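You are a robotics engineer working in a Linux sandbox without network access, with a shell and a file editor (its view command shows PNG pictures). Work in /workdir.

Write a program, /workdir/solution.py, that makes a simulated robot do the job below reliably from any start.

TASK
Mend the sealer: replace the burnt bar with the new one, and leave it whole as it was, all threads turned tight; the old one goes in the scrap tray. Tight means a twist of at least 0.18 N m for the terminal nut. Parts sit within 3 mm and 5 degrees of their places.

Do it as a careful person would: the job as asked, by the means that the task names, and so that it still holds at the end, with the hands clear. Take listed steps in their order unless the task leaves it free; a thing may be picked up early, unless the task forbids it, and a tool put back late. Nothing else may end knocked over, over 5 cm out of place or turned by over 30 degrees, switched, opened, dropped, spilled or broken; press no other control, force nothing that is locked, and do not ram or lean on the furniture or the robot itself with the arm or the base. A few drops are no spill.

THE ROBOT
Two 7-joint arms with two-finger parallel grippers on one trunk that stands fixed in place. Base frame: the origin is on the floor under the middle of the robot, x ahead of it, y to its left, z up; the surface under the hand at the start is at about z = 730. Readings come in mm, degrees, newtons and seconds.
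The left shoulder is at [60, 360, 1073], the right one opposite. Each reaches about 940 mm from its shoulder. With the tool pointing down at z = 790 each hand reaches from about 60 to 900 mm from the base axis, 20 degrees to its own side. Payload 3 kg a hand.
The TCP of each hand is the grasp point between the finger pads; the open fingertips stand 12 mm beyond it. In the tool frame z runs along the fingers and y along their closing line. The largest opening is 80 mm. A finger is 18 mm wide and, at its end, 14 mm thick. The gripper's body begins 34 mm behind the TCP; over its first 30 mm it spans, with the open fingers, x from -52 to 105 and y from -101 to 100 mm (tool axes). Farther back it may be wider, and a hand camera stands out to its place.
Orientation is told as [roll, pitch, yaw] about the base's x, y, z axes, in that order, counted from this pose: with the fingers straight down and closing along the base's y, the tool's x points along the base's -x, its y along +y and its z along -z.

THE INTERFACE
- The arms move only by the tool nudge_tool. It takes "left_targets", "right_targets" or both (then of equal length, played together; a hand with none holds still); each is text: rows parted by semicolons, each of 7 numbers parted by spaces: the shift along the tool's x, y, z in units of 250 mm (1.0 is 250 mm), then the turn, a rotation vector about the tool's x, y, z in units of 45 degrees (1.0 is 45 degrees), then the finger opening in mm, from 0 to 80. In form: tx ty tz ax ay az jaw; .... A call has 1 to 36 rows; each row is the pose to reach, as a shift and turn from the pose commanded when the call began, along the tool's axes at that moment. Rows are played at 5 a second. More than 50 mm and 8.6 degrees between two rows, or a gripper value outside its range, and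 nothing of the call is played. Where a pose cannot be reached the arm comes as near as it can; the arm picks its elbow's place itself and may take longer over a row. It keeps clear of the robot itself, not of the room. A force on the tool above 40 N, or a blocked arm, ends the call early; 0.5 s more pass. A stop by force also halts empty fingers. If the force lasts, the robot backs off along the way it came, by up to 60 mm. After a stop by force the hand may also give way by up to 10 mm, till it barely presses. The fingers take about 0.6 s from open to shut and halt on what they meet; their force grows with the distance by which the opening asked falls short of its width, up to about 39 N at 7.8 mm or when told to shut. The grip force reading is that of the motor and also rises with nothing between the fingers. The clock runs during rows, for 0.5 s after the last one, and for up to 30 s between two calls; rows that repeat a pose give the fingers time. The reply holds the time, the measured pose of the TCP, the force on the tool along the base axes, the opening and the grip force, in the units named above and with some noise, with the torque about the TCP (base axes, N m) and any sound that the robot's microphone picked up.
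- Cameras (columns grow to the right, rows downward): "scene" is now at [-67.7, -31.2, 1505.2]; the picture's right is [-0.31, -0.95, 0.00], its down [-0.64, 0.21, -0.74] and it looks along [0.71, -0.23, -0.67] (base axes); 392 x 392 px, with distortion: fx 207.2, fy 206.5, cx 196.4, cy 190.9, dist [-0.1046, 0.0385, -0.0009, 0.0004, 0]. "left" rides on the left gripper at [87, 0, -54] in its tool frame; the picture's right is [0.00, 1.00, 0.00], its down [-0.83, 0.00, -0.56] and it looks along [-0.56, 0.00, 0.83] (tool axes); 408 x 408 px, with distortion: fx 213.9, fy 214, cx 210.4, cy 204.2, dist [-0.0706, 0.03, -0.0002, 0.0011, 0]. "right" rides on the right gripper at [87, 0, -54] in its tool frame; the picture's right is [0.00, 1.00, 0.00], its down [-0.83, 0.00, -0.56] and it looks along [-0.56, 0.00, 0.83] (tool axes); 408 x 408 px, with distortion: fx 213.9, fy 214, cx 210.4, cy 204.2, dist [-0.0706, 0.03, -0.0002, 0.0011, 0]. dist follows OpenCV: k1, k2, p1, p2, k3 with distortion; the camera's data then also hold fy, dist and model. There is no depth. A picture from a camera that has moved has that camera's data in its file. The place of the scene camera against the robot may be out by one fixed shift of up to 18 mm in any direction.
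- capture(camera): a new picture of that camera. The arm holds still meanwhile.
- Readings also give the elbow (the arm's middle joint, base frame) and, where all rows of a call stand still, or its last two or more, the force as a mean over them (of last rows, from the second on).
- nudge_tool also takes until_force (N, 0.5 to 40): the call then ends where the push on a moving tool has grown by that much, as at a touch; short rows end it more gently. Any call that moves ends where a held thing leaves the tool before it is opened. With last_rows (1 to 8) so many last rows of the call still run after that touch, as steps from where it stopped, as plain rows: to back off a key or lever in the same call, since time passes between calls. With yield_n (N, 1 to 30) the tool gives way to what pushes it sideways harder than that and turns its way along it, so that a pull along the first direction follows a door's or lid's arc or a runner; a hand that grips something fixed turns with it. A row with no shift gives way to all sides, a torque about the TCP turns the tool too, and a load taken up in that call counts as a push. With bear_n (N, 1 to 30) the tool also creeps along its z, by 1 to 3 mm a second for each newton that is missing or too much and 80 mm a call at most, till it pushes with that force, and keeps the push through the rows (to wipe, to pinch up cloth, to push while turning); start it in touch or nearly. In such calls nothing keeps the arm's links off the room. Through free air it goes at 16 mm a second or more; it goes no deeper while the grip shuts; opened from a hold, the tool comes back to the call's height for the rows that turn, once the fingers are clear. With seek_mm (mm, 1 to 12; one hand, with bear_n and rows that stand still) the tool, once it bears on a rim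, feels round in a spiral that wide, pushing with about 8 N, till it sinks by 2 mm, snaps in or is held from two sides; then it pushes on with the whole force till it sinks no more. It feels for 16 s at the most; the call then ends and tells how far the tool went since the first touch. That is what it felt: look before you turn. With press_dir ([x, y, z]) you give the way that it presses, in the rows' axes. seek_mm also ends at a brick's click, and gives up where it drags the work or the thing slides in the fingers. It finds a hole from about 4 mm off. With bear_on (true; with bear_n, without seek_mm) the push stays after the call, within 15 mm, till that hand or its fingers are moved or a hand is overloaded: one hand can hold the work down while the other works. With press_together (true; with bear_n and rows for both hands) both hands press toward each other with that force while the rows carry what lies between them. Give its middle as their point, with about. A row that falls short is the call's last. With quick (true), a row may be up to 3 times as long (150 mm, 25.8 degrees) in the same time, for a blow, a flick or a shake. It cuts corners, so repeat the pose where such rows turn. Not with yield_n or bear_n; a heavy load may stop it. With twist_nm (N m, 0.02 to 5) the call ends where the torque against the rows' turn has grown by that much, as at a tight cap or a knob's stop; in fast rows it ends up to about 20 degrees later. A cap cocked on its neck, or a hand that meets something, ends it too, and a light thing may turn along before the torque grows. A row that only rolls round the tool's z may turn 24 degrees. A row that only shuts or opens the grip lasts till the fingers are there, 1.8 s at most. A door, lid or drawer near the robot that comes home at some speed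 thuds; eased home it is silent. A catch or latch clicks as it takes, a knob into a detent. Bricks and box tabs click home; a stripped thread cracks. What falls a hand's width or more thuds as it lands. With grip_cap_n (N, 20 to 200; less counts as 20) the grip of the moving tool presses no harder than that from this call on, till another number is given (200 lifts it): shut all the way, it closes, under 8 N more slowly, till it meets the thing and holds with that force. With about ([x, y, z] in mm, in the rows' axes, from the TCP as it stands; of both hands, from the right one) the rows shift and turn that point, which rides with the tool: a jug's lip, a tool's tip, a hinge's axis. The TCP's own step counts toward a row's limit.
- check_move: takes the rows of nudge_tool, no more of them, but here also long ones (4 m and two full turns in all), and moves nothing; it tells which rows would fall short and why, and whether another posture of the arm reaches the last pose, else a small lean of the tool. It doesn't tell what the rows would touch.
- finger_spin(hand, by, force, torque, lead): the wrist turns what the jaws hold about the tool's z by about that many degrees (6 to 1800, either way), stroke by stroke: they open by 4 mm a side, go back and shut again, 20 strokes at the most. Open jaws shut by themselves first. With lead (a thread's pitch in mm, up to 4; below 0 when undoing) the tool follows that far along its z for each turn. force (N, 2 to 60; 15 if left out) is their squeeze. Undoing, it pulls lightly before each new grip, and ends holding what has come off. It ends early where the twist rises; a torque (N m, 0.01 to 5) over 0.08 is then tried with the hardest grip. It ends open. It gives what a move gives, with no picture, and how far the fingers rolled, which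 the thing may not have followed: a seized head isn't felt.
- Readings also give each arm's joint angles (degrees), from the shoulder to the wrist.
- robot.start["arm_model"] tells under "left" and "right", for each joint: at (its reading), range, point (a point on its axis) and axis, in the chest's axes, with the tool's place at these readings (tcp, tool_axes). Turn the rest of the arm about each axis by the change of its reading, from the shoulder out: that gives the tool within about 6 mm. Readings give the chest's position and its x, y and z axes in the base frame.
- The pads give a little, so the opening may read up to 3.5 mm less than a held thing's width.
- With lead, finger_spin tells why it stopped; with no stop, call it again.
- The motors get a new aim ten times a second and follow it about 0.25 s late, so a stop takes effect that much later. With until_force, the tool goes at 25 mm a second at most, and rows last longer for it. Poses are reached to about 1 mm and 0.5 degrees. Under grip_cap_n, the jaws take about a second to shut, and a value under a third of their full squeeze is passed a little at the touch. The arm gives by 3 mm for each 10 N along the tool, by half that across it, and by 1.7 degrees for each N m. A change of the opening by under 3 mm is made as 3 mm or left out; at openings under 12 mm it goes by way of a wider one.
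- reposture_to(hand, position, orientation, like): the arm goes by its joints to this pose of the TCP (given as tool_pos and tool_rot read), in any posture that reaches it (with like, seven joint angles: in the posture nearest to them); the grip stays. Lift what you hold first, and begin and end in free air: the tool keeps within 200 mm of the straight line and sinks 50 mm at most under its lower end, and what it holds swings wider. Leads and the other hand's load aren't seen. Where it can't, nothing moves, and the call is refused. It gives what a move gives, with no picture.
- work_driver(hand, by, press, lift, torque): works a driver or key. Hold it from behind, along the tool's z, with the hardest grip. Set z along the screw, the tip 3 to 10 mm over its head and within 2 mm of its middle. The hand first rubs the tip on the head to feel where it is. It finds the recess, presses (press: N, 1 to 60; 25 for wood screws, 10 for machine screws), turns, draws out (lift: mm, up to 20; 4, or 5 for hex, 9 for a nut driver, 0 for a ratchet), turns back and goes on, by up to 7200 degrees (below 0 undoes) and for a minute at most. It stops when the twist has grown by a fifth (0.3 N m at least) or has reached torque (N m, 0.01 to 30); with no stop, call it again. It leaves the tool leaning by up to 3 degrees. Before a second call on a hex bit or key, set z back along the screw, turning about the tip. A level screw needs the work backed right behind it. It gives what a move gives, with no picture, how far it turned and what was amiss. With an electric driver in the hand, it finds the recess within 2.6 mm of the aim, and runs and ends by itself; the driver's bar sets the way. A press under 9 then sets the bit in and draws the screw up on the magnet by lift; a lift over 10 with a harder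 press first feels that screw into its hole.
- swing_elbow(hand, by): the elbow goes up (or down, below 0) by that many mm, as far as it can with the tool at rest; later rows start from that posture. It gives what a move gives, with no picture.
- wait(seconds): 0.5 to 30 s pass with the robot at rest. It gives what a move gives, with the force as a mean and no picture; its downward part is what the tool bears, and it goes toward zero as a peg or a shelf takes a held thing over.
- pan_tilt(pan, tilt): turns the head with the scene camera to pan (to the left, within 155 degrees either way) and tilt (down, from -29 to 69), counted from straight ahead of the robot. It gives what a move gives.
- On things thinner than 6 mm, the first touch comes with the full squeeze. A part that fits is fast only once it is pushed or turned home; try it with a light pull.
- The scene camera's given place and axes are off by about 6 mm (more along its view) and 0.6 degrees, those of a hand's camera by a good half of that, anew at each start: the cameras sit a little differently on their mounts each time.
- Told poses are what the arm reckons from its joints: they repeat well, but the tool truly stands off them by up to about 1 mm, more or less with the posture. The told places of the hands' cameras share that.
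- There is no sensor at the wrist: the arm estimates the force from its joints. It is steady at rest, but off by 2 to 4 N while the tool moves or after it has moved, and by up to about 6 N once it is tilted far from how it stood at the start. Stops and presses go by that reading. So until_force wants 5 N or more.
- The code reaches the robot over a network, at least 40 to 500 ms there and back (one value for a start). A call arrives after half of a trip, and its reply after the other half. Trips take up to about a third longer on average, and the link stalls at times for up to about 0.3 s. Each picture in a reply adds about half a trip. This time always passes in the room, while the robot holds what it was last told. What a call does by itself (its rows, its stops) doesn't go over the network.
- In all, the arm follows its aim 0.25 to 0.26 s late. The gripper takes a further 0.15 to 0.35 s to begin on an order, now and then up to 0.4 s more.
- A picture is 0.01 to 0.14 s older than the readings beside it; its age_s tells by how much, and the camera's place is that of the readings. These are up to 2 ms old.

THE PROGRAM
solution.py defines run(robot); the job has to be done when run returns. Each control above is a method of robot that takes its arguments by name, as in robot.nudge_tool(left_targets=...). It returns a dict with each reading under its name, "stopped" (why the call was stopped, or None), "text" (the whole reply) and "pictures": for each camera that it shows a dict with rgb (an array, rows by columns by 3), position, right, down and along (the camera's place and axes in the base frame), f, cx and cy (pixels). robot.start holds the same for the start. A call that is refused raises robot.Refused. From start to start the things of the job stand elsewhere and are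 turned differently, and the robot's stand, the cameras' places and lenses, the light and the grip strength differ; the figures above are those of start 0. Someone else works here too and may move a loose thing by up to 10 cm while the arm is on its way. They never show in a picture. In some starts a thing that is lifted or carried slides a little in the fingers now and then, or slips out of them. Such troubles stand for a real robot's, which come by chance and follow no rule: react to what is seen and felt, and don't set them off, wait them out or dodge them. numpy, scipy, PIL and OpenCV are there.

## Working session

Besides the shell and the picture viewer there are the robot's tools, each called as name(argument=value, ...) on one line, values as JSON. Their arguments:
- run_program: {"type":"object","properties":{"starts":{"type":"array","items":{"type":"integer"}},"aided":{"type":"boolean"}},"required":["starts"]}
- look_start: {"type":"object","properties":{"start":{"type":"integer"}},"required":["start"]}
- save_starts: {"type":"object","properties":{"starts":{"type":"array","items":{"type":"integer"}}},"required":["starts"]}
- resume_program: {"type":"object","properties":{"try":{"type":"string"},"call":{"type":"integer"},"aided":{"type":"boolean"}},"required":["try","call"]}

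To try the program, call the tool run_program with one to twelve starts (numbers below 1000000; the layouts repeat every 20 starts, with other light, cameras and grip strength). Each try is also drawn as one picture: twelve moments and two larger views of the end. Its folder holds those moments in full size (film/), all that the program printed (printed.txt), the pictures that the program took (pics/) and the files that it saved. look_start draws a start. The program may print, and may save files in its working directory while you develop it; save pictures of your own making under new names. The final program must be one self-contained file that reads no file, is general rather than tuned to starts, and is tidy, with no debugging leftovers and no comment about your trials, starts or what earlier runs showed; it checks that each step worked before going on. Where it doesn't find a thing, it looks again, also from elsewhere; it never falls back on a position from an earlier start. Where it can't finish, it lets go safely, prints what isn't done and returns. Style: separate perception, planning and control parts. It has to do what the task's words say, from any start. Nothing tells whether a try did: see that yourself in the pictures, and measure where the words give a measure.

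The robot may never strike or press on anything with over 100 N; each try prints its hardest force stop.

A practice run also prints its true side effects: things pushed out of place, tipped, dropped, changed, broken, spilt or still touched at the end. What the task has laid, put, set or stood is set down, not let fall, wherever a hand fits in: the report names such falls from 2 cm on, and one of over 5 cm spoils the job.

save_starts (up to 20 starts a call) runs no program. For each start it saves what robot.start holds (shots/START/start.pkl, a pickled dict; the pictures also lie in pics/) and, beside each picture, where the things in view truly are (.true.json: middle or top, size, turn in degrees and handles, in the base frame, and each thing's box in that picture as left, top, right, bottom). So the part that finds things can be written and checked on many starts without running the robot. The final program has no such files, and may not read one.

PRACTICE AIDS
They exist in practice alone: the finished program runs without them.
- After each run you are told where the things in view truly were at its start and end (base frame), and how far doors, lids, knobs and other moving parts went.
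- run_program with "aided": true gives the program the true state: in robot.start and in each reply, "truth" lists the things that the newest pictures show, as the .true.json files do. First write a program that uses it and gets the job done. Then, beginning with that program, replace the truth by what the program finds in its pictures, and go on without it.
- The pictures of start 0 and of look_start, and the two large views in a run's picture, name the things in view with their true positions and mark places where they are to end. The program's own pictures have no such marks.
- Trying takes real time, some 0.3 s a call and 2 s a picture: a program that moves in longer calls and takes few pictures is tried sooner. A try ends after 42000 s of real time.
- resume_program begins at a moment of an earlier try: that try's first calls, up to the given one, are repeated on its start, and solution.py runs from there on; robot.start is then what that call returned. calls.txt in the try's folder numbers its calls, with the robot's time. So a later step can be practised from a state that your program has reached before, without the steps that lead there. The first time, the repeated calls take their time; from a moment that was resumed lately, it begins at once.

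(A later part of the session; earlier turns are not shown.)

```bash
cd /workdir && cat src/d_plan.py
```

```text
# ============================================================================ planning

def yaw_range(place):
    """The yaws that the right wrist can take over a place."""
    bearing = heading(place[:2] - SHOULDER)
    return bearing - 113, bearing + 195


def hand_at(place, yaw, roll=0.0, pitch=0.0):
    return Pose(place, hand_axes(yaw, roll, pitch))


def hand_angles(tool):
    """Yaw, roll and pitch of a tool pose, the yaw counted the way the wrist winds."""
    roll, pitch, yaw = Rotation.from_matrix(tool.axes @ FINGERS_DOWN).as_euler('xyz', degrees=True)
    return np.array([wrap(yaw, about=np.mean(yaw_range(tool.place))), roll, pitch])


def wrist_allows(tool):
    lowest, highest = yaw_range(tool.place)
    return lowest < hand_angles(tool)[0] < highest


def line(start, goal, step, angle_step):
    """Evenly spaced tool poses from just after `start` to `goal`."""
    first, last = hand_angles(start), hand_angles(goal)
    count = int(np.ceil(max(np.linalg.norm(goal.place - start.place) / step,
                            np.linalg.norm(last - first) / angle_step, 1) - 1e-6))
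    return [hand_at(start.place + t * (goal.place - start.place), *(first + t * (last - first)))
            for t in np.linspace(0, 1, count + 1)[1:]]


def box_surface(low, high, spacing):
    steps = [np.linspace(a, b, int(np.ceil((b - a) / spacing)) + 1) for a, b in zip(low, high)]
    grid = np.stack(np.meshgrid(*steps, indexing='ij'), -1).reshape(-1, 3)
    return grid[(np.isclose(grid, low) | np.isclose(grid, high)).any(1)]


HAND_BODY = np.vstack([box_surface(*part) for part in (
    ((-20, -102, -60), (20, 102, -34), 8), ((-32, -104, -150), (32, 104, -60), 16),
    ((-54, -18, -84), (-20, 18, -44), 9), ((74, -18, -84), (92, 18, -46), 9),
    ((32, -18, -105), (108, 18, -57), 12), ((-62, -62, -330), (62, 62, -105), 22))])
BAR_SHAPE = box_surface((-BAR_LENGTH / 2, -BAR_WIDTH / 2, -BAR_HEIGHT), (BAR_LENGTH / 2, BAR_WIDTH / 2, 0), 8)
SHAPES = {OLD_BAR: BAR_SHAPE, NEW_BAR: BAR_SHAPE, NUTS[0]: NUT_SHAPE, NUTS[1]: NUT_SHAPE}


@functools.lru_cache
def finger_points(opening):
    pad = box_surface((-9, opening / 2, -12), (9, opening / 2 + 14, FINGERTIP), 6)
    link = box_surface((-11, opening / 2 + 4, -34), (11, opening / 2 + 24, -20), 8)
    finger = np.vstack([pad, link])
    return np.vstack([finger, finger * [1, -1, 1]])


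def hand_points(opening):
    return np.vstack([HAND_BODY, finger_points(opening)])


DRAG_OPENINGS = {OLD_BAR: 70.0, NEW_BAR: 70.0, NUTS[0]: 0.0, NUTS[1]: 0.0}
Grip = collections.namedtuple('Grip', 'tool width opening')
NUT_PITCHES, BAR_ROLLS = range(-30, 49, 6), range(-28, 29, 4)


def bar_grips(bar):
    """Grips on a loose bar, the most upright and central first. Toward its ends only deep ones will hold."""
    face, width = top_face(bar)
    choices = itertools.product(BAR_ROLLS[1:-1], range(-105, 106, 15), (1.0, 3.5, 6.0), (0, 180), (16, 7))
    for roll, offset, height, yaw, slack in sorted(
            choices, key=lambda c: abs(c[0]) + 0.3 * abs(c[1]) + 1.4 * c[2] + 0.05 * c[3] - 0.6 * c[4]):
        if height < 5 or abs(offset) <= 60:
            yield Grip(face @ hand_at([offset, 0, height], yaw, roll), width, width + slack)


def nut_grips(nut, facing):
    """Grips on a loose nut, first the plainest of those from which leaning the hand turns it most upright."""
    def cost(choice):
        yaw, pitch, rise, slack = choice
        righted = max((hand_axes(0, 0, lean) @ hand_axes(yaw, 0, pitch).T @ axis)[2] for lean in NUT_PITCHES)
        return 0.02 * abs(wrap(yaw - facing)) + 0.1 * abs(pitch) + 0.6 * rise - 0.4 * slack - 60 * righted
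    axis, rim = nut.axes[:, 2], nut.to_outer([0, 0, -RIM_HEIGHT / 2])
    floor = nut.to_outer(NUT_SHAPE)[:, 2].min()
    on_side = abs(axis[2]) < 0.7
    yaws = heading(axis) + np.arange(0, 360, 90) if on_side else facing + np.arange(0, 360, 15)
    for yaw, pitch, rise, slack in sorted(itertools.product(yaws, NUT_PITCHES[:11], (0, 3, 5), (17, 7)), key=cost):
        axes = hand_axes(yaw, 0, pitch)
        width = NUT_HEIGHT if abs(axes[:, 1] @ axis) > 0.7 else NUT_WIDTH
        height = max(rim[2] + 4, floor + 2 - (finger_points(width) @ axes[2]).min())
        yield Grip(Pose(at_height(rim, height + rise), axes), width, width + slack)


def plain_grips(name, frame, slack):
    """A few upright grips with room to spare: where one of them fits, a part is easy to take."""
    if name in NUTS:
        top = at_height(middle_of(name, frame), frame.to_outer(NUT_SHAPE)[:, 2].min() + NUT_HEIGHT)
        return [Grip(hand_at(top, yaw), NUT_WIDTH, NUT_WIDTH + slack) for yaw in (0, 45, 90, 135)]
    face, width = top_face(frame)
    return [Grip(hand_at(face.to_outer([offset, 0, 4.5]), face.yaw), width, width + slack)
            for offset in range(-60, 61, 30)]


def presses(name, frame):
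    """Poses with the fingertips on top of a part, the most upright and central first."""
    if name in NUTS:
        top = at_height(middle_of(name, frame), frame.to_outer(NUT_SHAPE)[:, 2].max())
        tops = [upright(top, yaw) for yaw in range(-90, 90, 30)]
    else:
        tops = [top_face(frame)[0].varied([along, 0, 0, 0, 0, 0]) for along in (0, 45, -45)]
    return [hand_at(top.to_outer([0, aside, 0.15 * abs(pitch)]), top.yaw + yaw, 0, pitch).backed(FINGERTIP)
            for pitch in (0, 14, -14) for aside in (0, 6, -6) for top in tops for yaw in (-90, 90)]


def held_squarely(name, in_hand):
    """Whether a part sits between the fingers well enough to be put in its place."""
    lean = Pose(in_hand.place, FINGERS_DOWN @ in_hand.axes).tilt
    return lean < 5 if name in NUTS else lean < 14 and abs(in_hand.place[0]) < 35


def middle_of(name, frame):
    return frame.to_outer(SHAPES[name]).mean(0)


def box(frame, low, high):
    low, high = np.array(low, float), np.array(high, float)
    return frame @ upright((low + high) / 2), (high - low) / 2


def distances(boxes, points):
    """Each point's distance (columns) from each box (rows); below zero inside it."""
    places, axes, halves = (np.array(each) for each in zip(*((frame.place, frame.axes, half) for frame, half in boxes)))
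    x, y, z = np.moveaxis(abs(axes.transpose(0, 2, 1) @ (points.T - places[..., None])) - halves[..., None], 1, 0)
    outside = np.sqrt(np.maximum(x, 0) ** 2 + np.maximum(y, 0) ** 2 + np.maximum(z, 0) ** 2)
    return outside + np.minimum(np.maximum(np.maximum(x, y), z), 0)


def has_room(grip, solids):
    """Whether the hand can come in to a grip and shut without touching any of the boxes."""
    def clear(points, margin, *backings):
        return all(distances(solids, grip.tool.backed(back).to_outer(points)).min() > margin for back in backings)
    return (clear(finger_points(grip.opening), 1.2, 0, 12, 30) and clear(HAND_BODY, 4, 0, 12, 30)
            and clear(finger_points(grip.width), 1.2, 0) and wrist_allows(grip.tool))


def alike(one, other):
    """Whether two hand poses put the fingers in about the same places."""
    return np.linalg.norm(one.place - other.place) < 25 and abs(one.axes[:, 1] @ other.axes[:, 1]) > 0.98


class Bench:
    """What is known of the things on the table, and the room that they leave."""

    def __init__(self):
        self.table = TABLE_ROUGHLY
        self.sealer = self.tray = self.rest = None
        self.mounted = {OLD_BAR, *NUTS}
        self.loose = {}

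    def stud(self, k, height=NUT_TOP):
        """A point on the axis of the inner (0) or outer (1) stud, so high over the table."""
        return self.sealer.to_outer([(k - 0.5) * STUD_SPACING, 0, height - BED_TOP])

    @property
    def front(self):
        """The level direction from the sealer toward the robot."""
        side = self.sealer.axes[:, 1]
        return -side * np.sign(side @ self.sealer.place)

    @property
    def facing(self):
        """The yaw of a hand that faces the sealer."""
        return heading(-self.front)

    @property
    def middle(self):
        return self.sealer.place + 150 * self.front

    def aligned(self, frame):
        """The frame of a long thing, turned end for end if need be, so that it points the sealer's way."""
        return frame if frame.axes[:, 0] @ self.sealer.axes[:, 0] > 0 else frame.turned([0, 0, 180])

    def over_tray(self, points):
        x, y, _ = self.tray.to_inner(points).T
        return abs(x).max() < TRAY_LENGTH / 2 + 2 and abs(y).max() < TRAY_WIDTH / 2 + 2

    def settled(self, bar):
        """A bar's frame, laid exactly on the table or the tray's floor if it was seen to lie about so."""
        face, width = top_face(bar)
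        floor = self.table + TRAY_FLOOR * bool(self.tray and self.over_tray(bar.to_outer(BAR_SHAPE)))
        flat = upright(at_height(face.place, floor + BAR_WIDTH + BAR_HEIGHT - width), face.yaw)
        lies_flat = face.tilt < 5 and abs(face.axes[2, 0]) < 0.025 and face.place[2] < flat.place[2] + 2
        return flat @ face.inverse() @ bar if lies_flat else bar

    def in_tray(self, name):
        """Whether a loose part lies on the tray's floor."""
        if name not in self.loose or not self.tray:
            return False
        shape = self.loose[name].to_outer(SHAPES[name])
        return self.over_tray(shape) and shape[:, 2].mean() < self.tray.place[2] - 4

    def note(self, name, frame):
        """Note a closely seen part: as mounted if it sits on its studs, else as loose."""
        if name in NUTS:
            stud = self.stud(NUTS.index(name), STUD_TOP)
            mounted = frame.tilt < 5 and apart(frame.place, stud) < 4 and frame.place[2] < stud[2] + NUT_HEIGHT - 3
        else:
            frame = self.settled(self.aligned(frame))
            ends = (self.sealer.inverse() @ frame).to_outer([(x, 0, 0) for x in (-STUD_SPACING / 2, STUD_SPACING / 2)])
            mounted = frame.tilt < 10 and abs(abs(ends) - [STUD_SPACING / 2, 0, BAR_HEIGHT]).max() < 3
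            log('lies', name, frame.place, frame.yaw, frame.axes[:, 2], ends.ravel(), mounted)  #dbg
        self.loose[name] = frame
        if mounted:
            self.mounted.add(name)
            del self.loose[name]

    def note_fall(self, name, frame):
        """Expect a part that has slipped to lie right under where it was."""
        self.loose.pop(name, None)
        solids, shape = self.solids(), frame.to_outer(SHAPES[name])
        drop = next((drop for drop in range(0, 400, 2) if distances(solids, shape - drop * UP).min() < 1), 0)
        self.loose[name] = frame.raised(-drop)

    def lies_low(self, name):
        """Whether a loose part lies on the table itself, or a bar on something no higher than its rest."""
        top = self.loose[name].to_outer(SHAPES[name])[:, 2].max() - self.table
        return top < (NUT_HEIGHT + 3 if name in NUTS else REST_HEIGHT + BAR_HEIGHT + 6)

    def _sealer_boxes(self):
        """The sealer with what is mounted on it, its raised press arm, its leaflet, and the next workplace."""
        frame, bar = self.sealer, BAR_HEIGHT * bool(self.mounted & {OLD_BAR, NEW_BAR})
        press_arm = frame @ Pose([-175, 0, 40], turn([0, -10, 0]))
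        leaflet = upright(at_height(frame.place - 50 * self.front, self.table), self.facing).turned([0, 36, 0])
        boxes = [box(frame, (-202, -42, -BED_TOP), (130, 42, -4)), box(frame, (-110, -49, -50), (-70, 49, -18)),
                 box(frame, (-120, -16, -4), (120, 16, 0)), box(frame, (-115, -12, 0), (115, 12, bar)),
                 box(frame, (-202, -24, -4), (-154, 24, 52)), box(press_arm, (-25, -20, 0), (20, 20, 270)),
                 box(leaflet, (0, -380, 0), (40, 600, 330)), box(frame, (275, -250, -BED_TOP), (900, 250, 40))]
        for nut, x in zip(NUTS, (-STUD_SPACING / 2, STUD_SPACING / 2)):
            radius, top = (14, NUT_TOP + THREAD_LENGTH) if nut in self.mounted else (3, STUD_TOP)
            boxes.append(box(frame, (x - radius, -radius, 0), (x + radius, radius, top - BED_TOP)))
        return boxes

    def boxes(self, without=None):
        """All things on the table as boxes, but for one loose part."""
        boxes = self._sealer_boxes() if self.sealer else []
        if self.tray:
            x, y, z, wall = TRAY_LENGTH / 2, TRAY_WIDTH / 2, -TRAY_RIM, TRAY_WALL
            boxes += [box(self.tray, low, high) for low, high in (
                ((-x, -y, z), (x, y, z + TRAY_FLOOR)), ((-x, -y, z), (wall - x, y, 0)), ((x - wall, -y, z), (x, y, 0)),
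                ((-x, -y, z), (x, wall - y, 0)), ((-x, y - wall, z), (x, y, 0)))]
        if self.rest:
            boxes += [box(self.rest, (-80, -8, -REST_HEIGHT), (80, 8, 0))]
            boxes += [box(self.rest, (x - 10, -23, -REST_HEIGHT), (x + 10, 23, 0)) for x in (-70, 70)]
        return boxes + [box(frame, SHAPES[name].min(0), SHAPES[name].max(0))
                        for name, frame in self.loose.items() if name != without]

    def solids(self, without=None):
        return self.boxes(without) + [box(upright(self.table * UP), (250, -2000, -50), (2000, 2000, 0))]

    def room(self, tools, points, without=None):
        """The least distance that points fixed to the tool keep from all things at these poses."""
        solids = self.solids(without)
        return min(distances(solids, tool.to_outer(points)).min() for tool in tools)

    def in_work_area(self, place):
        along, out = self.sealer.to_inner(place)[0], (place - self.sealer.place) @ self.front
        return abs(along) < 275 and out > -70 and place[0] > 280

    def could_lie(self, name, frame):
        """Whether a part could lie about there: in the work area, borne by something, and not where another is."""
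        shape, middle = frame.to_outer(SHAPES[name]), middle_of(name, frame)
        others = [middle_of(other, pose) for other, pose in self.loose.items() if other != name]
        others += [self.stud(k) for k in (0, 1) if NUTS[k] in self.mounted and name in NUTS]
        half = 0 if name in NUTS else 0.4 * BAR_LENGTH
        floors = [self.floor(middle + along * frame.axes[:, 0], name)[2] for along in (-half, 0, half)]
        return (self.in_work_area(middle) and min(floors) - 13 < shape[:, 2].min() < max(floors) + 16
                and all(apart(other, middle) > 20 for other in others))

    def floor(self, place, without=None):
        """The point of the table, or of a low thing on it, that lies under a place."""
        column = at_height(place, self.table) + np.arange(-1, NUT_TOP + 10)[:, None] * UP
        inside = distances(self.solids(without), column).min(0) < 0.01
        return column[inside][-1] if inside.any() else column[0]

    def stand(self, place, yaw):
        """The lowest pose over a place in which the open hand has room, or None."""
        tools = (hand_at(place + rise * UP, yaw) for rise in range(0, 121, 10))
        return next((tool for tool in tools if wrist_allows(tool) and self.room([tool], hand_points(80)) > 14), None)

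    def route(self, start, goal, points, margin):
        """Corner poses of the shortest way over and round all things, or None.

        A thing that is nearer than the margin at an end of the way may be as near close to that end.
        """
        solids = self.solids()
        gaps = [distances(solids, end.to_outer(points)).min(1) - 0.5 for end in (start, goal)]
        low, back = max(start.place[2], goal.place[2]), self.front if self.sealer else -np.eye(3)[0]
        nearest = min(LEAST_REACH, apart(start.place, SHOULDER) - 1, apart(goal.place, SHOULDER) - 1)
        ways = [[goal]]
        for rise in (0, 8, 20, 40, 70, 110, 160):
            first, last = (Pose(at_height(end.place, low + rise), end.axes) for end in (start, goal))
            ways.append([first, last, goal])
            for out in (50, 110, 190):
                early, late = first.shifted(out * back), last.shifted(out * back)
                turn_early, turn_late = [early, Pose(early.place, goal.axes)], [Pose(late.place, start.axes), late]
                ways += [[first, *middle, last, goal]
                         for middle in (turn_early, turn_late, turn_early + [late], [early] + turn_late)]

        def length(way):
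            return sum(np.linalg.norm(b.place - a.place) for a, b in zip([start] + way, way))

        def free(pose):
            need = np.minimum(*(gap + 0.12 * apart(pose.place, end.place) for gap, end in zip(gaps, (start, goal))))
            return (apart(pose.place, SHOULDER) > nearest
                    and (distances(solids, pose.to_outer(points)).min(1) >= np.minimum(need, margin)).all())
        for way in sorted(ways, key=length):
            if all(free(pose) for a, b in zip([start] + way, way) for pose in line(a, b, 8, 6)):
                return way
        return None

    def grips(self, name):
        """The grips that the hand has room for on a loose part, best first."""
        frame, solids = self.loose[name], self.solids(name)
        grips = nut_grips(frame, self.facing) if name in NUTS else bar_grips(frame)
        return (grip for grip in grips if has_room(grip, solids))

    def way_out(self, name):
        """The moves by which a hemmed-in part can slide over the table till a plain grip has room. May be empty."""
        def move(cell):
            turned = spin(2 * cell[2])
            return Pose(middle - turned @ middle + self.sealer.axes @ (10 * cell[0], 4 * cell[1], 0), turned)

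        def steps_to_open(there):
            x, y, _ = self.sealer.to_inner(there.to_outer([grip.tool.place for grip in plain])).T
            return max(min((160 - x.max()) / 10, (150 - abs(y).max()) / 4), 0)
        frame, boxes, solids = self.loose[name], self.boxes(name), self.solids(name)
        shape, middle = frame.to_outer(SHAPES[name]), middle_of(name, frame)
        plain = plain_grips(name, frame, 10 if self.in_tray(name) else 22)
        least = np.minimum(distances(boxes, shape).min(1), 0) - 1
        steps = [(1, 0, 0), (-1, 0, 0), (0, 1, 0), (0, -1, 0)] + ([] if name in NUTS else [(0, 0, 1), (0, 0, -1)])
        queue, known = [(0.0, 0.0, [(0, 0, 0)])], {(0, 0, 0)}
        while queue and len(known) < 8000:
            _, cost, path = heapq.heappop(queue)
            here = move(path[-1])
            if any(has_room(grip._replace(tool=here @ grip.tool), solids) for grip in plain):
                return [move(cell) for cell in path[1:]]
            for cell in {tuple(a + b for a, b in zip(path[-1], step)) for step in steps} - known:
                known.add(cell)
                there = move(cell)
                gaps = distances(boxes, there.to_outer(shape)).min(1)
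                if (gaps > least).all() and self.in_work_area(there.to_outer(middle)):
                    total = cost + 1 + abs(cell[2]) / 10 + 4 / (1 + max(gaps.min(), 0))
                    to_come = 0 if name in NUTS else 2.5 * steps_to_open(there)
                    heapq.heappush(queue, (total + to_come, total, path + [cell]))
        return []

    def drags(self, name):
        """Poses with the fingertips on a hemmed-in part, each with as much of its way out as the hand can follow."""
        def free(tool):
            return wrist_allows(tool) and distances(solids, tool.to_outer(points)).min() > 2.5
        moves, solids, points = self.way_out(name), self.solids(name), hand_points(DRAG_OPENINGS[name])
        drags = [(tool, list(itertools.takewhile(lambda move: free(move @ tool), moves)))
                 for tool in presses(name, self.loose[name]) if free(tool) and free(tool.raised(25))]
        return sorted((drag for drag in drags if drag[1]), key=lambda drag: -len(drag[1]))

    def parkings(self, name, in_hand, opening, near):
        """Hand poses that set a held part on the open table, as nearly upright as the hand can lean, best first."""
        def lowest(lean, points):
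            return (points @ hand_axes(0, *lean)[2]).min()

        def merit(lean):
            up = (hand_axes(0, *lean) @ in_hand.axes)[2, 2]
            return (up if name in NUTS else max(up, -up - 0.3)) - 0.001 * np.hypot(*lean)
        shape, boxes = in_hand.to_outer(SHAPES[name]), self.boxes()
        tips = np.vstack([shape, finger_points(opening)])
        leans = [(0, pitch) for pitch in NUT_PITCHES] if name in NUTS else [(roll, 0) for roll in BAR_ROLLS]
        leans = [lean for lean in leans if lowest(lean, HAND_BODY) > lowest(lean, tips) + 4]
        lean = max(leans, key=merit, default=(0, 0))
        axes = hand_axes(self.facing if name in NUTS and abs(lean[1]) < 10 else self.sealer.yaw, *lean)
        spots = [self.sealer.place + along * self.sealer.axes[:, 0] + out * self.front
                 for along in range(-200, 161, 20) for out in range(170, 371, 20)]
        spots = sorted((spot for spot in spots if spot[0] > 310 and apart(spot, SHOULDER) > LEAST_REACH + 40),
                       key=lambda spot: apart(spot, near))
        for (least, most), spot in itertools.product(((45, np.inf), (28, 45), (14, 28)), spots):
            tool = Pose(at_height(spot - axes @ shape.mean(0), self.table - lowest(lean, tips)), axes)
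            gap = distances(boxes, tool.to_outer(shape)).min()
            if least < gap <= most and distances(boxes, tool.to_outer(HAND_BODY)).min() > 9:
                yield tool

    def tray_release(self, in_hand):
        """The most upright hand pose that lays the held bar on the tray's floor and has room, or None."""
        choices = itertools.product((0, -4, 4, -8, 8, -12, 12, -16, 16, -20, 20, -25, 25), (0, -10, 10), (0, -4, 4))
        for roll, along, across in sorted(choices, key=lambda c: abs(c[0]) + 0.4 * abs(c[1]) + abs(c[2])):
            bar = self.tray @ Pose([along, across, 0], turn([roll, 0, 0]))
            tool = bar @ in_hand.inverse()
            lowest = min(bar.to_outer(BAR_SHAPE)[:, 2].min(), tool.to_outer(finger_points(BAR_WIDTH))[:, 2].min())
            tool = tool.raised(self.table + TRAY_FLOOR - lowest)
            way = [tool.raised(rise) for rise in (4, 15, 40)]
            if self.room(way, HAND_BODY) > 7 and self.room(way, finger_points(BAR_WIDTH)) > 3:
                return tool
        return None

    def stroke_range(self, k):
        """The yaws between which the hand can swing over a stud: the press arm hems in the inner one."""
        if k == 1:
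            return self.facing - 60, self.facing + 60
        lowest, highest = yaw_range(self.stud(k))
        toward_hinge = wrap(self.sealer.yaw + 180, about=self.facing)
        return max(lowest, toward_hinge - 22), min(highest, toward_hinge + 38)

    def nut_yaw(self, k):
        """The hand's yaw for lifting a nut off a stud and for setting it on."""
        yaws = self.stroke_range(k)
        return np.mean(yaws) if k == 1 else yaws[1]
```

```bash
cd /workdir && cat src/e_ctrl.py
```

```text
# ============================================================================ control

TWIST_STEP = 5.0
# In N m: the rise of the twist that ends the turning, and the least by which it must fall on letting go.
FIRM_TWIST, PROVEN_TWIST = 0.32, 0.24
DRAG_PRESS = 8.0
REST_POSES = {'left': hand_at([420, 330, 1080], 0), 'right': hand_at([440, -250, 1040], 0)}


class Arm:
    """One arm: its readings, and moves to poses given in the base frame."""

    def __init__(self, robot, side):
        self.robot, self.side, self.reply = robot, side, robot.start
        self.aim, self.opening = self.pose, 80.0
        self.load = self.in_hand = None

    def read(self, name):
        return self.reply[f'{self.side}_{name}']

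    @property
    def pose(self):
        roll, pitch, yaw = self.read('tool_rot')
        return hand_at(self.read('tool_pos'), yaw, roll, pitch)

    @property
    def width(self):
        return self.read('width')

    @property
    def twist(self):
        return self.read('ft_torque')[2]

    def note(self, reply):
        self.reply = reply
        if self.load and (self.width < 5 or 'left the tool' in (reply['stopped'] or '')):
            name, self.load = self.load, None
            raise Slip(name, self.pose @ self.in_hand)
        if 'out of reach' in reply['text']:
            raise Setback('the arm fell short of a pose')

    def _targets(self, rows):
        steps = [(self.aim.inverse() @ pose, opening) for pose, opening in rows]
        numbers = [(*step.place / 250, *turn_vector(step.axes) / 45, opening) for step, opening in steps]
        return {f'{self.side}_targets': '; '.join(' '.join(f'{value:.5f}' for value in row) for row in numbers)}

    def play(self, rows, **options):
        """Play rows of (tool pose, opening). Tells whether they ran to their end."""
        for first in range(0, len(rows), 36):
            part = rows[first:first + 36]
            self.reply = reply = self.robot.nudge_tool(**self._targets(part), **options)
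            self._follow([self.aim] + [pose for pose, _ in part], reply['stopped'])
            self.opening = part[-1][1]
            self.note(reply)
            if reply['stopped']:
                return False
        return True

    def _follow(self, path, stopped):
        """Keep track of the commanded pose. After a stop it lies on the path, as far as the tool got."""
        def gap(pose):
            step = pose.inverse() @ now
            return np.concatenate([step.place, turn_vector(step.axes)])
        now = self.pose
        self.aim = path[-1]
        if stopped:
            self.aim = min((pose for a, b in zip(path, path[1:]) for pose in [a] + line(a, b, 0.2, 0.5)),
                           key=lambda pose: np.linalg.norm(gap(pose)))
        error = gap(self.aim)
        if np.linalg.norm(error[:3]) > 4 or np.linalg.norm(error[3:]) > 2.5:
            self.aim = now
        elif not stopped and np.linalg.norm(self.read('force')) < 4:
            self.aim = self.aim.varied(0.4 * error)

    def reaches(self, goal):
        """Whether the arm can follow the straight way to a pose."""
        rows = [(pose, self.opening) for pose in line(self.aim, goal, 100, 30)]
        return 'fall short' not in self.robot.check_move(**self._targets(rows))['text']

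    def move(self, *corners, opening=None, step=12.0, **options):
        """Go straight from corner to corner, pausing at each. Tells whether the tool got there."""
        opening = self.opening if opening is None else opening
        poses = [pose for a, b in zip((self.aim,) + corners, corners) for pose in line(a, b, step, 8.0) + [b]]
        return self.play([(pose, opening) for pose in poses[:-1]], **options)

    def feel(self, goal, step=4.0, force=8.0):
        """Go to a pose slowly. Tells whether a touch ended the move."""
        return not self.move(goal, step=step, until_force=force)

    def approach(self, goal, tolerance=0.3):
        """Go to a pose slowly, touching nothing, and trim until the measured place agrees with it."""
        if self.feel(goal):
            raise Setback('the hand touched something where it expected room')
        for _ in range(4):
            if apart(self.pose.place, goal.place) > tolerance:
                self.move(goal)

    @property
    def wound_up(self):
        """Whether the shoulder or the forearm has rolled far from how it stood at the start."""
        change = np.subtract(self.read('joint angles'), self.robot.start[f'{self.side}_joint angles'])
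        return abs(change[[0, 2, 4]]).max() > 110

    def reposture(self, pose):
        """Go by the joints to a pose in free air, in a posture like the one at the start."""
        yaw, roll, pitch = hand_angles(pose)
        self.note(self.robot.reposture_to(hand=self.side, position=pose.place.tolist(), orientation=[roll, pitch, yaw],
                                          like=list(self.robot.start[f'{self.side}_joint angles'])))
        self.aim = pose

    def set_opening(self, opening):
        self.load = None
        self.play([(self.aim, opening)] * 2)

    def grip(self, name, frame, width):
        """Shut the fingers on a part of that width, which is thought to stand at a frame."""
        self.set_opening(0.0)
        if not width - 3.5 < self.width < width + 1.3:
            raise Setback(f'the fingers missed the {name}')
        self.load, self.in_hand = name, self.pose.inverse() @ frame

    def strokes(self, centre, yaws, count, feed):
        """Turn a nut by gripping, swinging from one yaw to the other, opening and swinging back."""
        rows, now = [], self.aim
        for k in range(count):
            ready = hand_at(centre + k * feed * UP, yaws[0])
            rows += [(now, 35.0)] + [(pose, 35.0) for pose in line(Pose(ready.place, now.axes), ready, 1, 23)]
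            now = hand_at(ready.place + feed * UP, yaws[1])
            rows += [(ready, 0.0)] + [(pose, 0.0) for pose in line(ready, now, 1, 23)]
        self.load = None
        if not self.play(rows):
            raise Setback('the hand was stopped while it turned a nut')

    def tighten(self, centre, yaws, most):
        """Turn a nut in small steps till the twist, read at rest, is firm, and let go. Tells whether it got so."""
        twists = []
        while len(twists) * TWIST_STEP < most:
            self.strokes(centre, (yaws[0], yaws[0]), 1, 0.0)
            for yaw in np.arange(yaws[0] - TWIST_STEP, yaws[1], -TWIST_STEP):
                self.play([(hand_at(centre, yaw), 0.0)])
                twists.append(self.twist)
                if len(twists) > 3 and np.mean(twists[-3:]) > min(np.median(twists[:-3]), 0.2) + FIRM_TWIST:
                    self.set_opening(NUT_OPENING)
                    log('tight', len(twists), np.median(twists), np.std(twists[:-6]), np.array(twists[-8:]), self.twist, self.read('finger_force'))  #dbg
                    if np.mean(twists[-2:]) - self.twist > PROVEN_TWIST:
                        return True
                    break
        log('not tight', np.array(twists[-30:]))  #dbg
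        self.set_opening(NUT_OPENING)
        return False


class Hand:
    """An arm with its camera, moving among the things on the bench."""

    def __init__(self, robot, bench, side):
        self.robot, self.bench, self.arm = robot, bench, Arm(robot, side)
        self.correction, self.mounts = NO_CHANGE, []

    def _load_points(self):
        return self.arm.in_hand.to_outer(SHAPES[self.arm.load])

    def travel(self, goal, opening=None):
        """Go to a pose by a free way. Empty fingers take the given opening."""
        arm, bench = self.arm, self.bench
        if opening is not None and not arm.load:
            arm.opening = opening
        points = [hand_points(max(arm.width, arm.opening))] + ([self._load_points()] if arm.load else [])
        way = bench.route(arm.aim, goal, np.vstack(points), 12.0) or bench.route(arm.aim, goal, np.vstack(points), 5.0)
        if way is None:
            raise Setback('there is no free way for the hand')
        high = min(arm.aim.place[2], goal.place[2]) > bench.table + 240
        if not arm.move(*way, step=25.0 if high else 12.0):
            raise Setback('the hand met something on its way')

    def look(self, stand=None, opening=None):
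        """A view from the hand's camera, taken where it is or after going to a stand."""
        if stand is not None:
            self.travel(stand, opening)
        picture = self.robot.capture(camera=self.arm.side)['pictures'][self.arm.side]
        told = camera_pose(picture)
        self.mounts.append(self.arm.pose.inverse() @ told)
        return View(picture, self.correction, told @ mean_pose(self.mounts).inverse(), self.arm.width)

    def look_past_load(self, stand):
        view = self.look(stand, 80.0)
        if self.arm.load:
            view.hide(view.tool.to_outer(self._load_points() * [1, 1.25, 1]))
        return view

    def unwind(self):
        """If the arm has wound up, take the hand up into free air and straighten the arm there."""
        arm, rest = self.arm, REST_POSES[self.arm.side]
        if arm.wound_up:
            with contextlib.suppress(Setback):
                self.travel(rest)
            with contextlib.suppress(self.robot.Refused):
                if arm.aim.place[2] > self.bench.table + 200:
                    arm.reposture(rest)

    def draw_back(self):
        """Come out of whatever the hand is in."""
        arm = self.arm
        if not arm.load:
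            arm.set_opening(min(arm.width + 8, 80.0))
        with contextlib.suppress(Setback):
            arm.feel(arm.aim.raised(25) if arm.load else arm.aim.backed(25), force=12.0)
        self.unwind()

    def take(self, name, grip):
        """Grip a loose part and lift it clear."""
        arm, bench = self.arm, self.bench
        self.travel(grip.tool.backed(28), grip.opening)
        arm.approach(grip.tool, 0.6)
        arm.grip(name, bench.loose[name], grip.width)
        if name not in NUTS and arm.in_hand.axes[0, 0] > 0:
            arm.in_hand = arm.in_hand.turned([0, 0, 180])
        del bench.loose[name]
        start = arm.aim
        clear = (rise for rise in range(12, 90, 4) if bench.room([start.raised(rise)], self._load_points()) > 4)
        rise = next(clear, 12)
        if arm.feel(start.raised(rise), step=3.0, force=10.0):
            bench.loose[name] = start @ arm.in_hand
            arm.feel(start, step=2.0)
            arm.set_opening(grip.opening)
            raise Setback(f'the {name} is caught')

    def drag(self, name):
        """Pull a hemmed-in part toward the open with the fingertips pressed on its top."""
        arm, bench = self.arm, self.bench
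        tool, moves = next((drag for drag in bench.drags(name) if arm.reaches(drag[0])), (None, None))
        if tool is None:
            raise Setback(f'the hand has no room at the {name}')
        log('drag', tool.place, hand_angles(tool), len(moves), (moves[-1] @ tool).place, moves[-1].yaw)  #dbg
        self.travel(tool.raised(25), DRAG_OPENINGS[name])
        if not arm.feel(tool.raised(-6), step=1.5, force=6.0):
            raise Setback(f'the {name} was not felt where it was seen')
        tool = arm.aim
        arm.play([(move @ tool, arm.opening) for move in [NO_CHANGE] * 3 + moves], bear_n=DRAG_PRESS)
        bench.loose[name] = moves[-1] @ bench.loose[name]
        arm.move(arm.aim.raised(25))

    def set_down(self, tool, opening, above):
        """Lower the held part from so far above a pose till it rests, let go and draw back."""
        arm = self.arm
        self.travel(tool.raised(above))
        arm.feel(tool.raised(-5), step=1.0, force=6.0)
        log('set down', arm.load, arm.reply['stopped'] is not None, arm.pose.place - tool.place)  #dbg
        self.bench.loose[arm.load] = arm.pose @ arm.in_hand
        arm.set_opening(opening)
        arm.move(arm.aim.backed(16), arm.aim.backed(16).raised(14))

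    def park(self):
        """Set the held part down on the open table."""
        arm = self.arm
        opening = arm.width + (17 if arm.load in NUTS else 14)
        tool = next(filter(arm.reaches, self.bench.parkings(arm.load, arm.in_hand, opening, arm.aim.place)), None)
        if tool is None:
            raise Setback(f'there is no free place for the {arm.load}')
        self.set_down(tool, opening, 16 + 0.25 * abs(arm.in_hand.place[0]))
```

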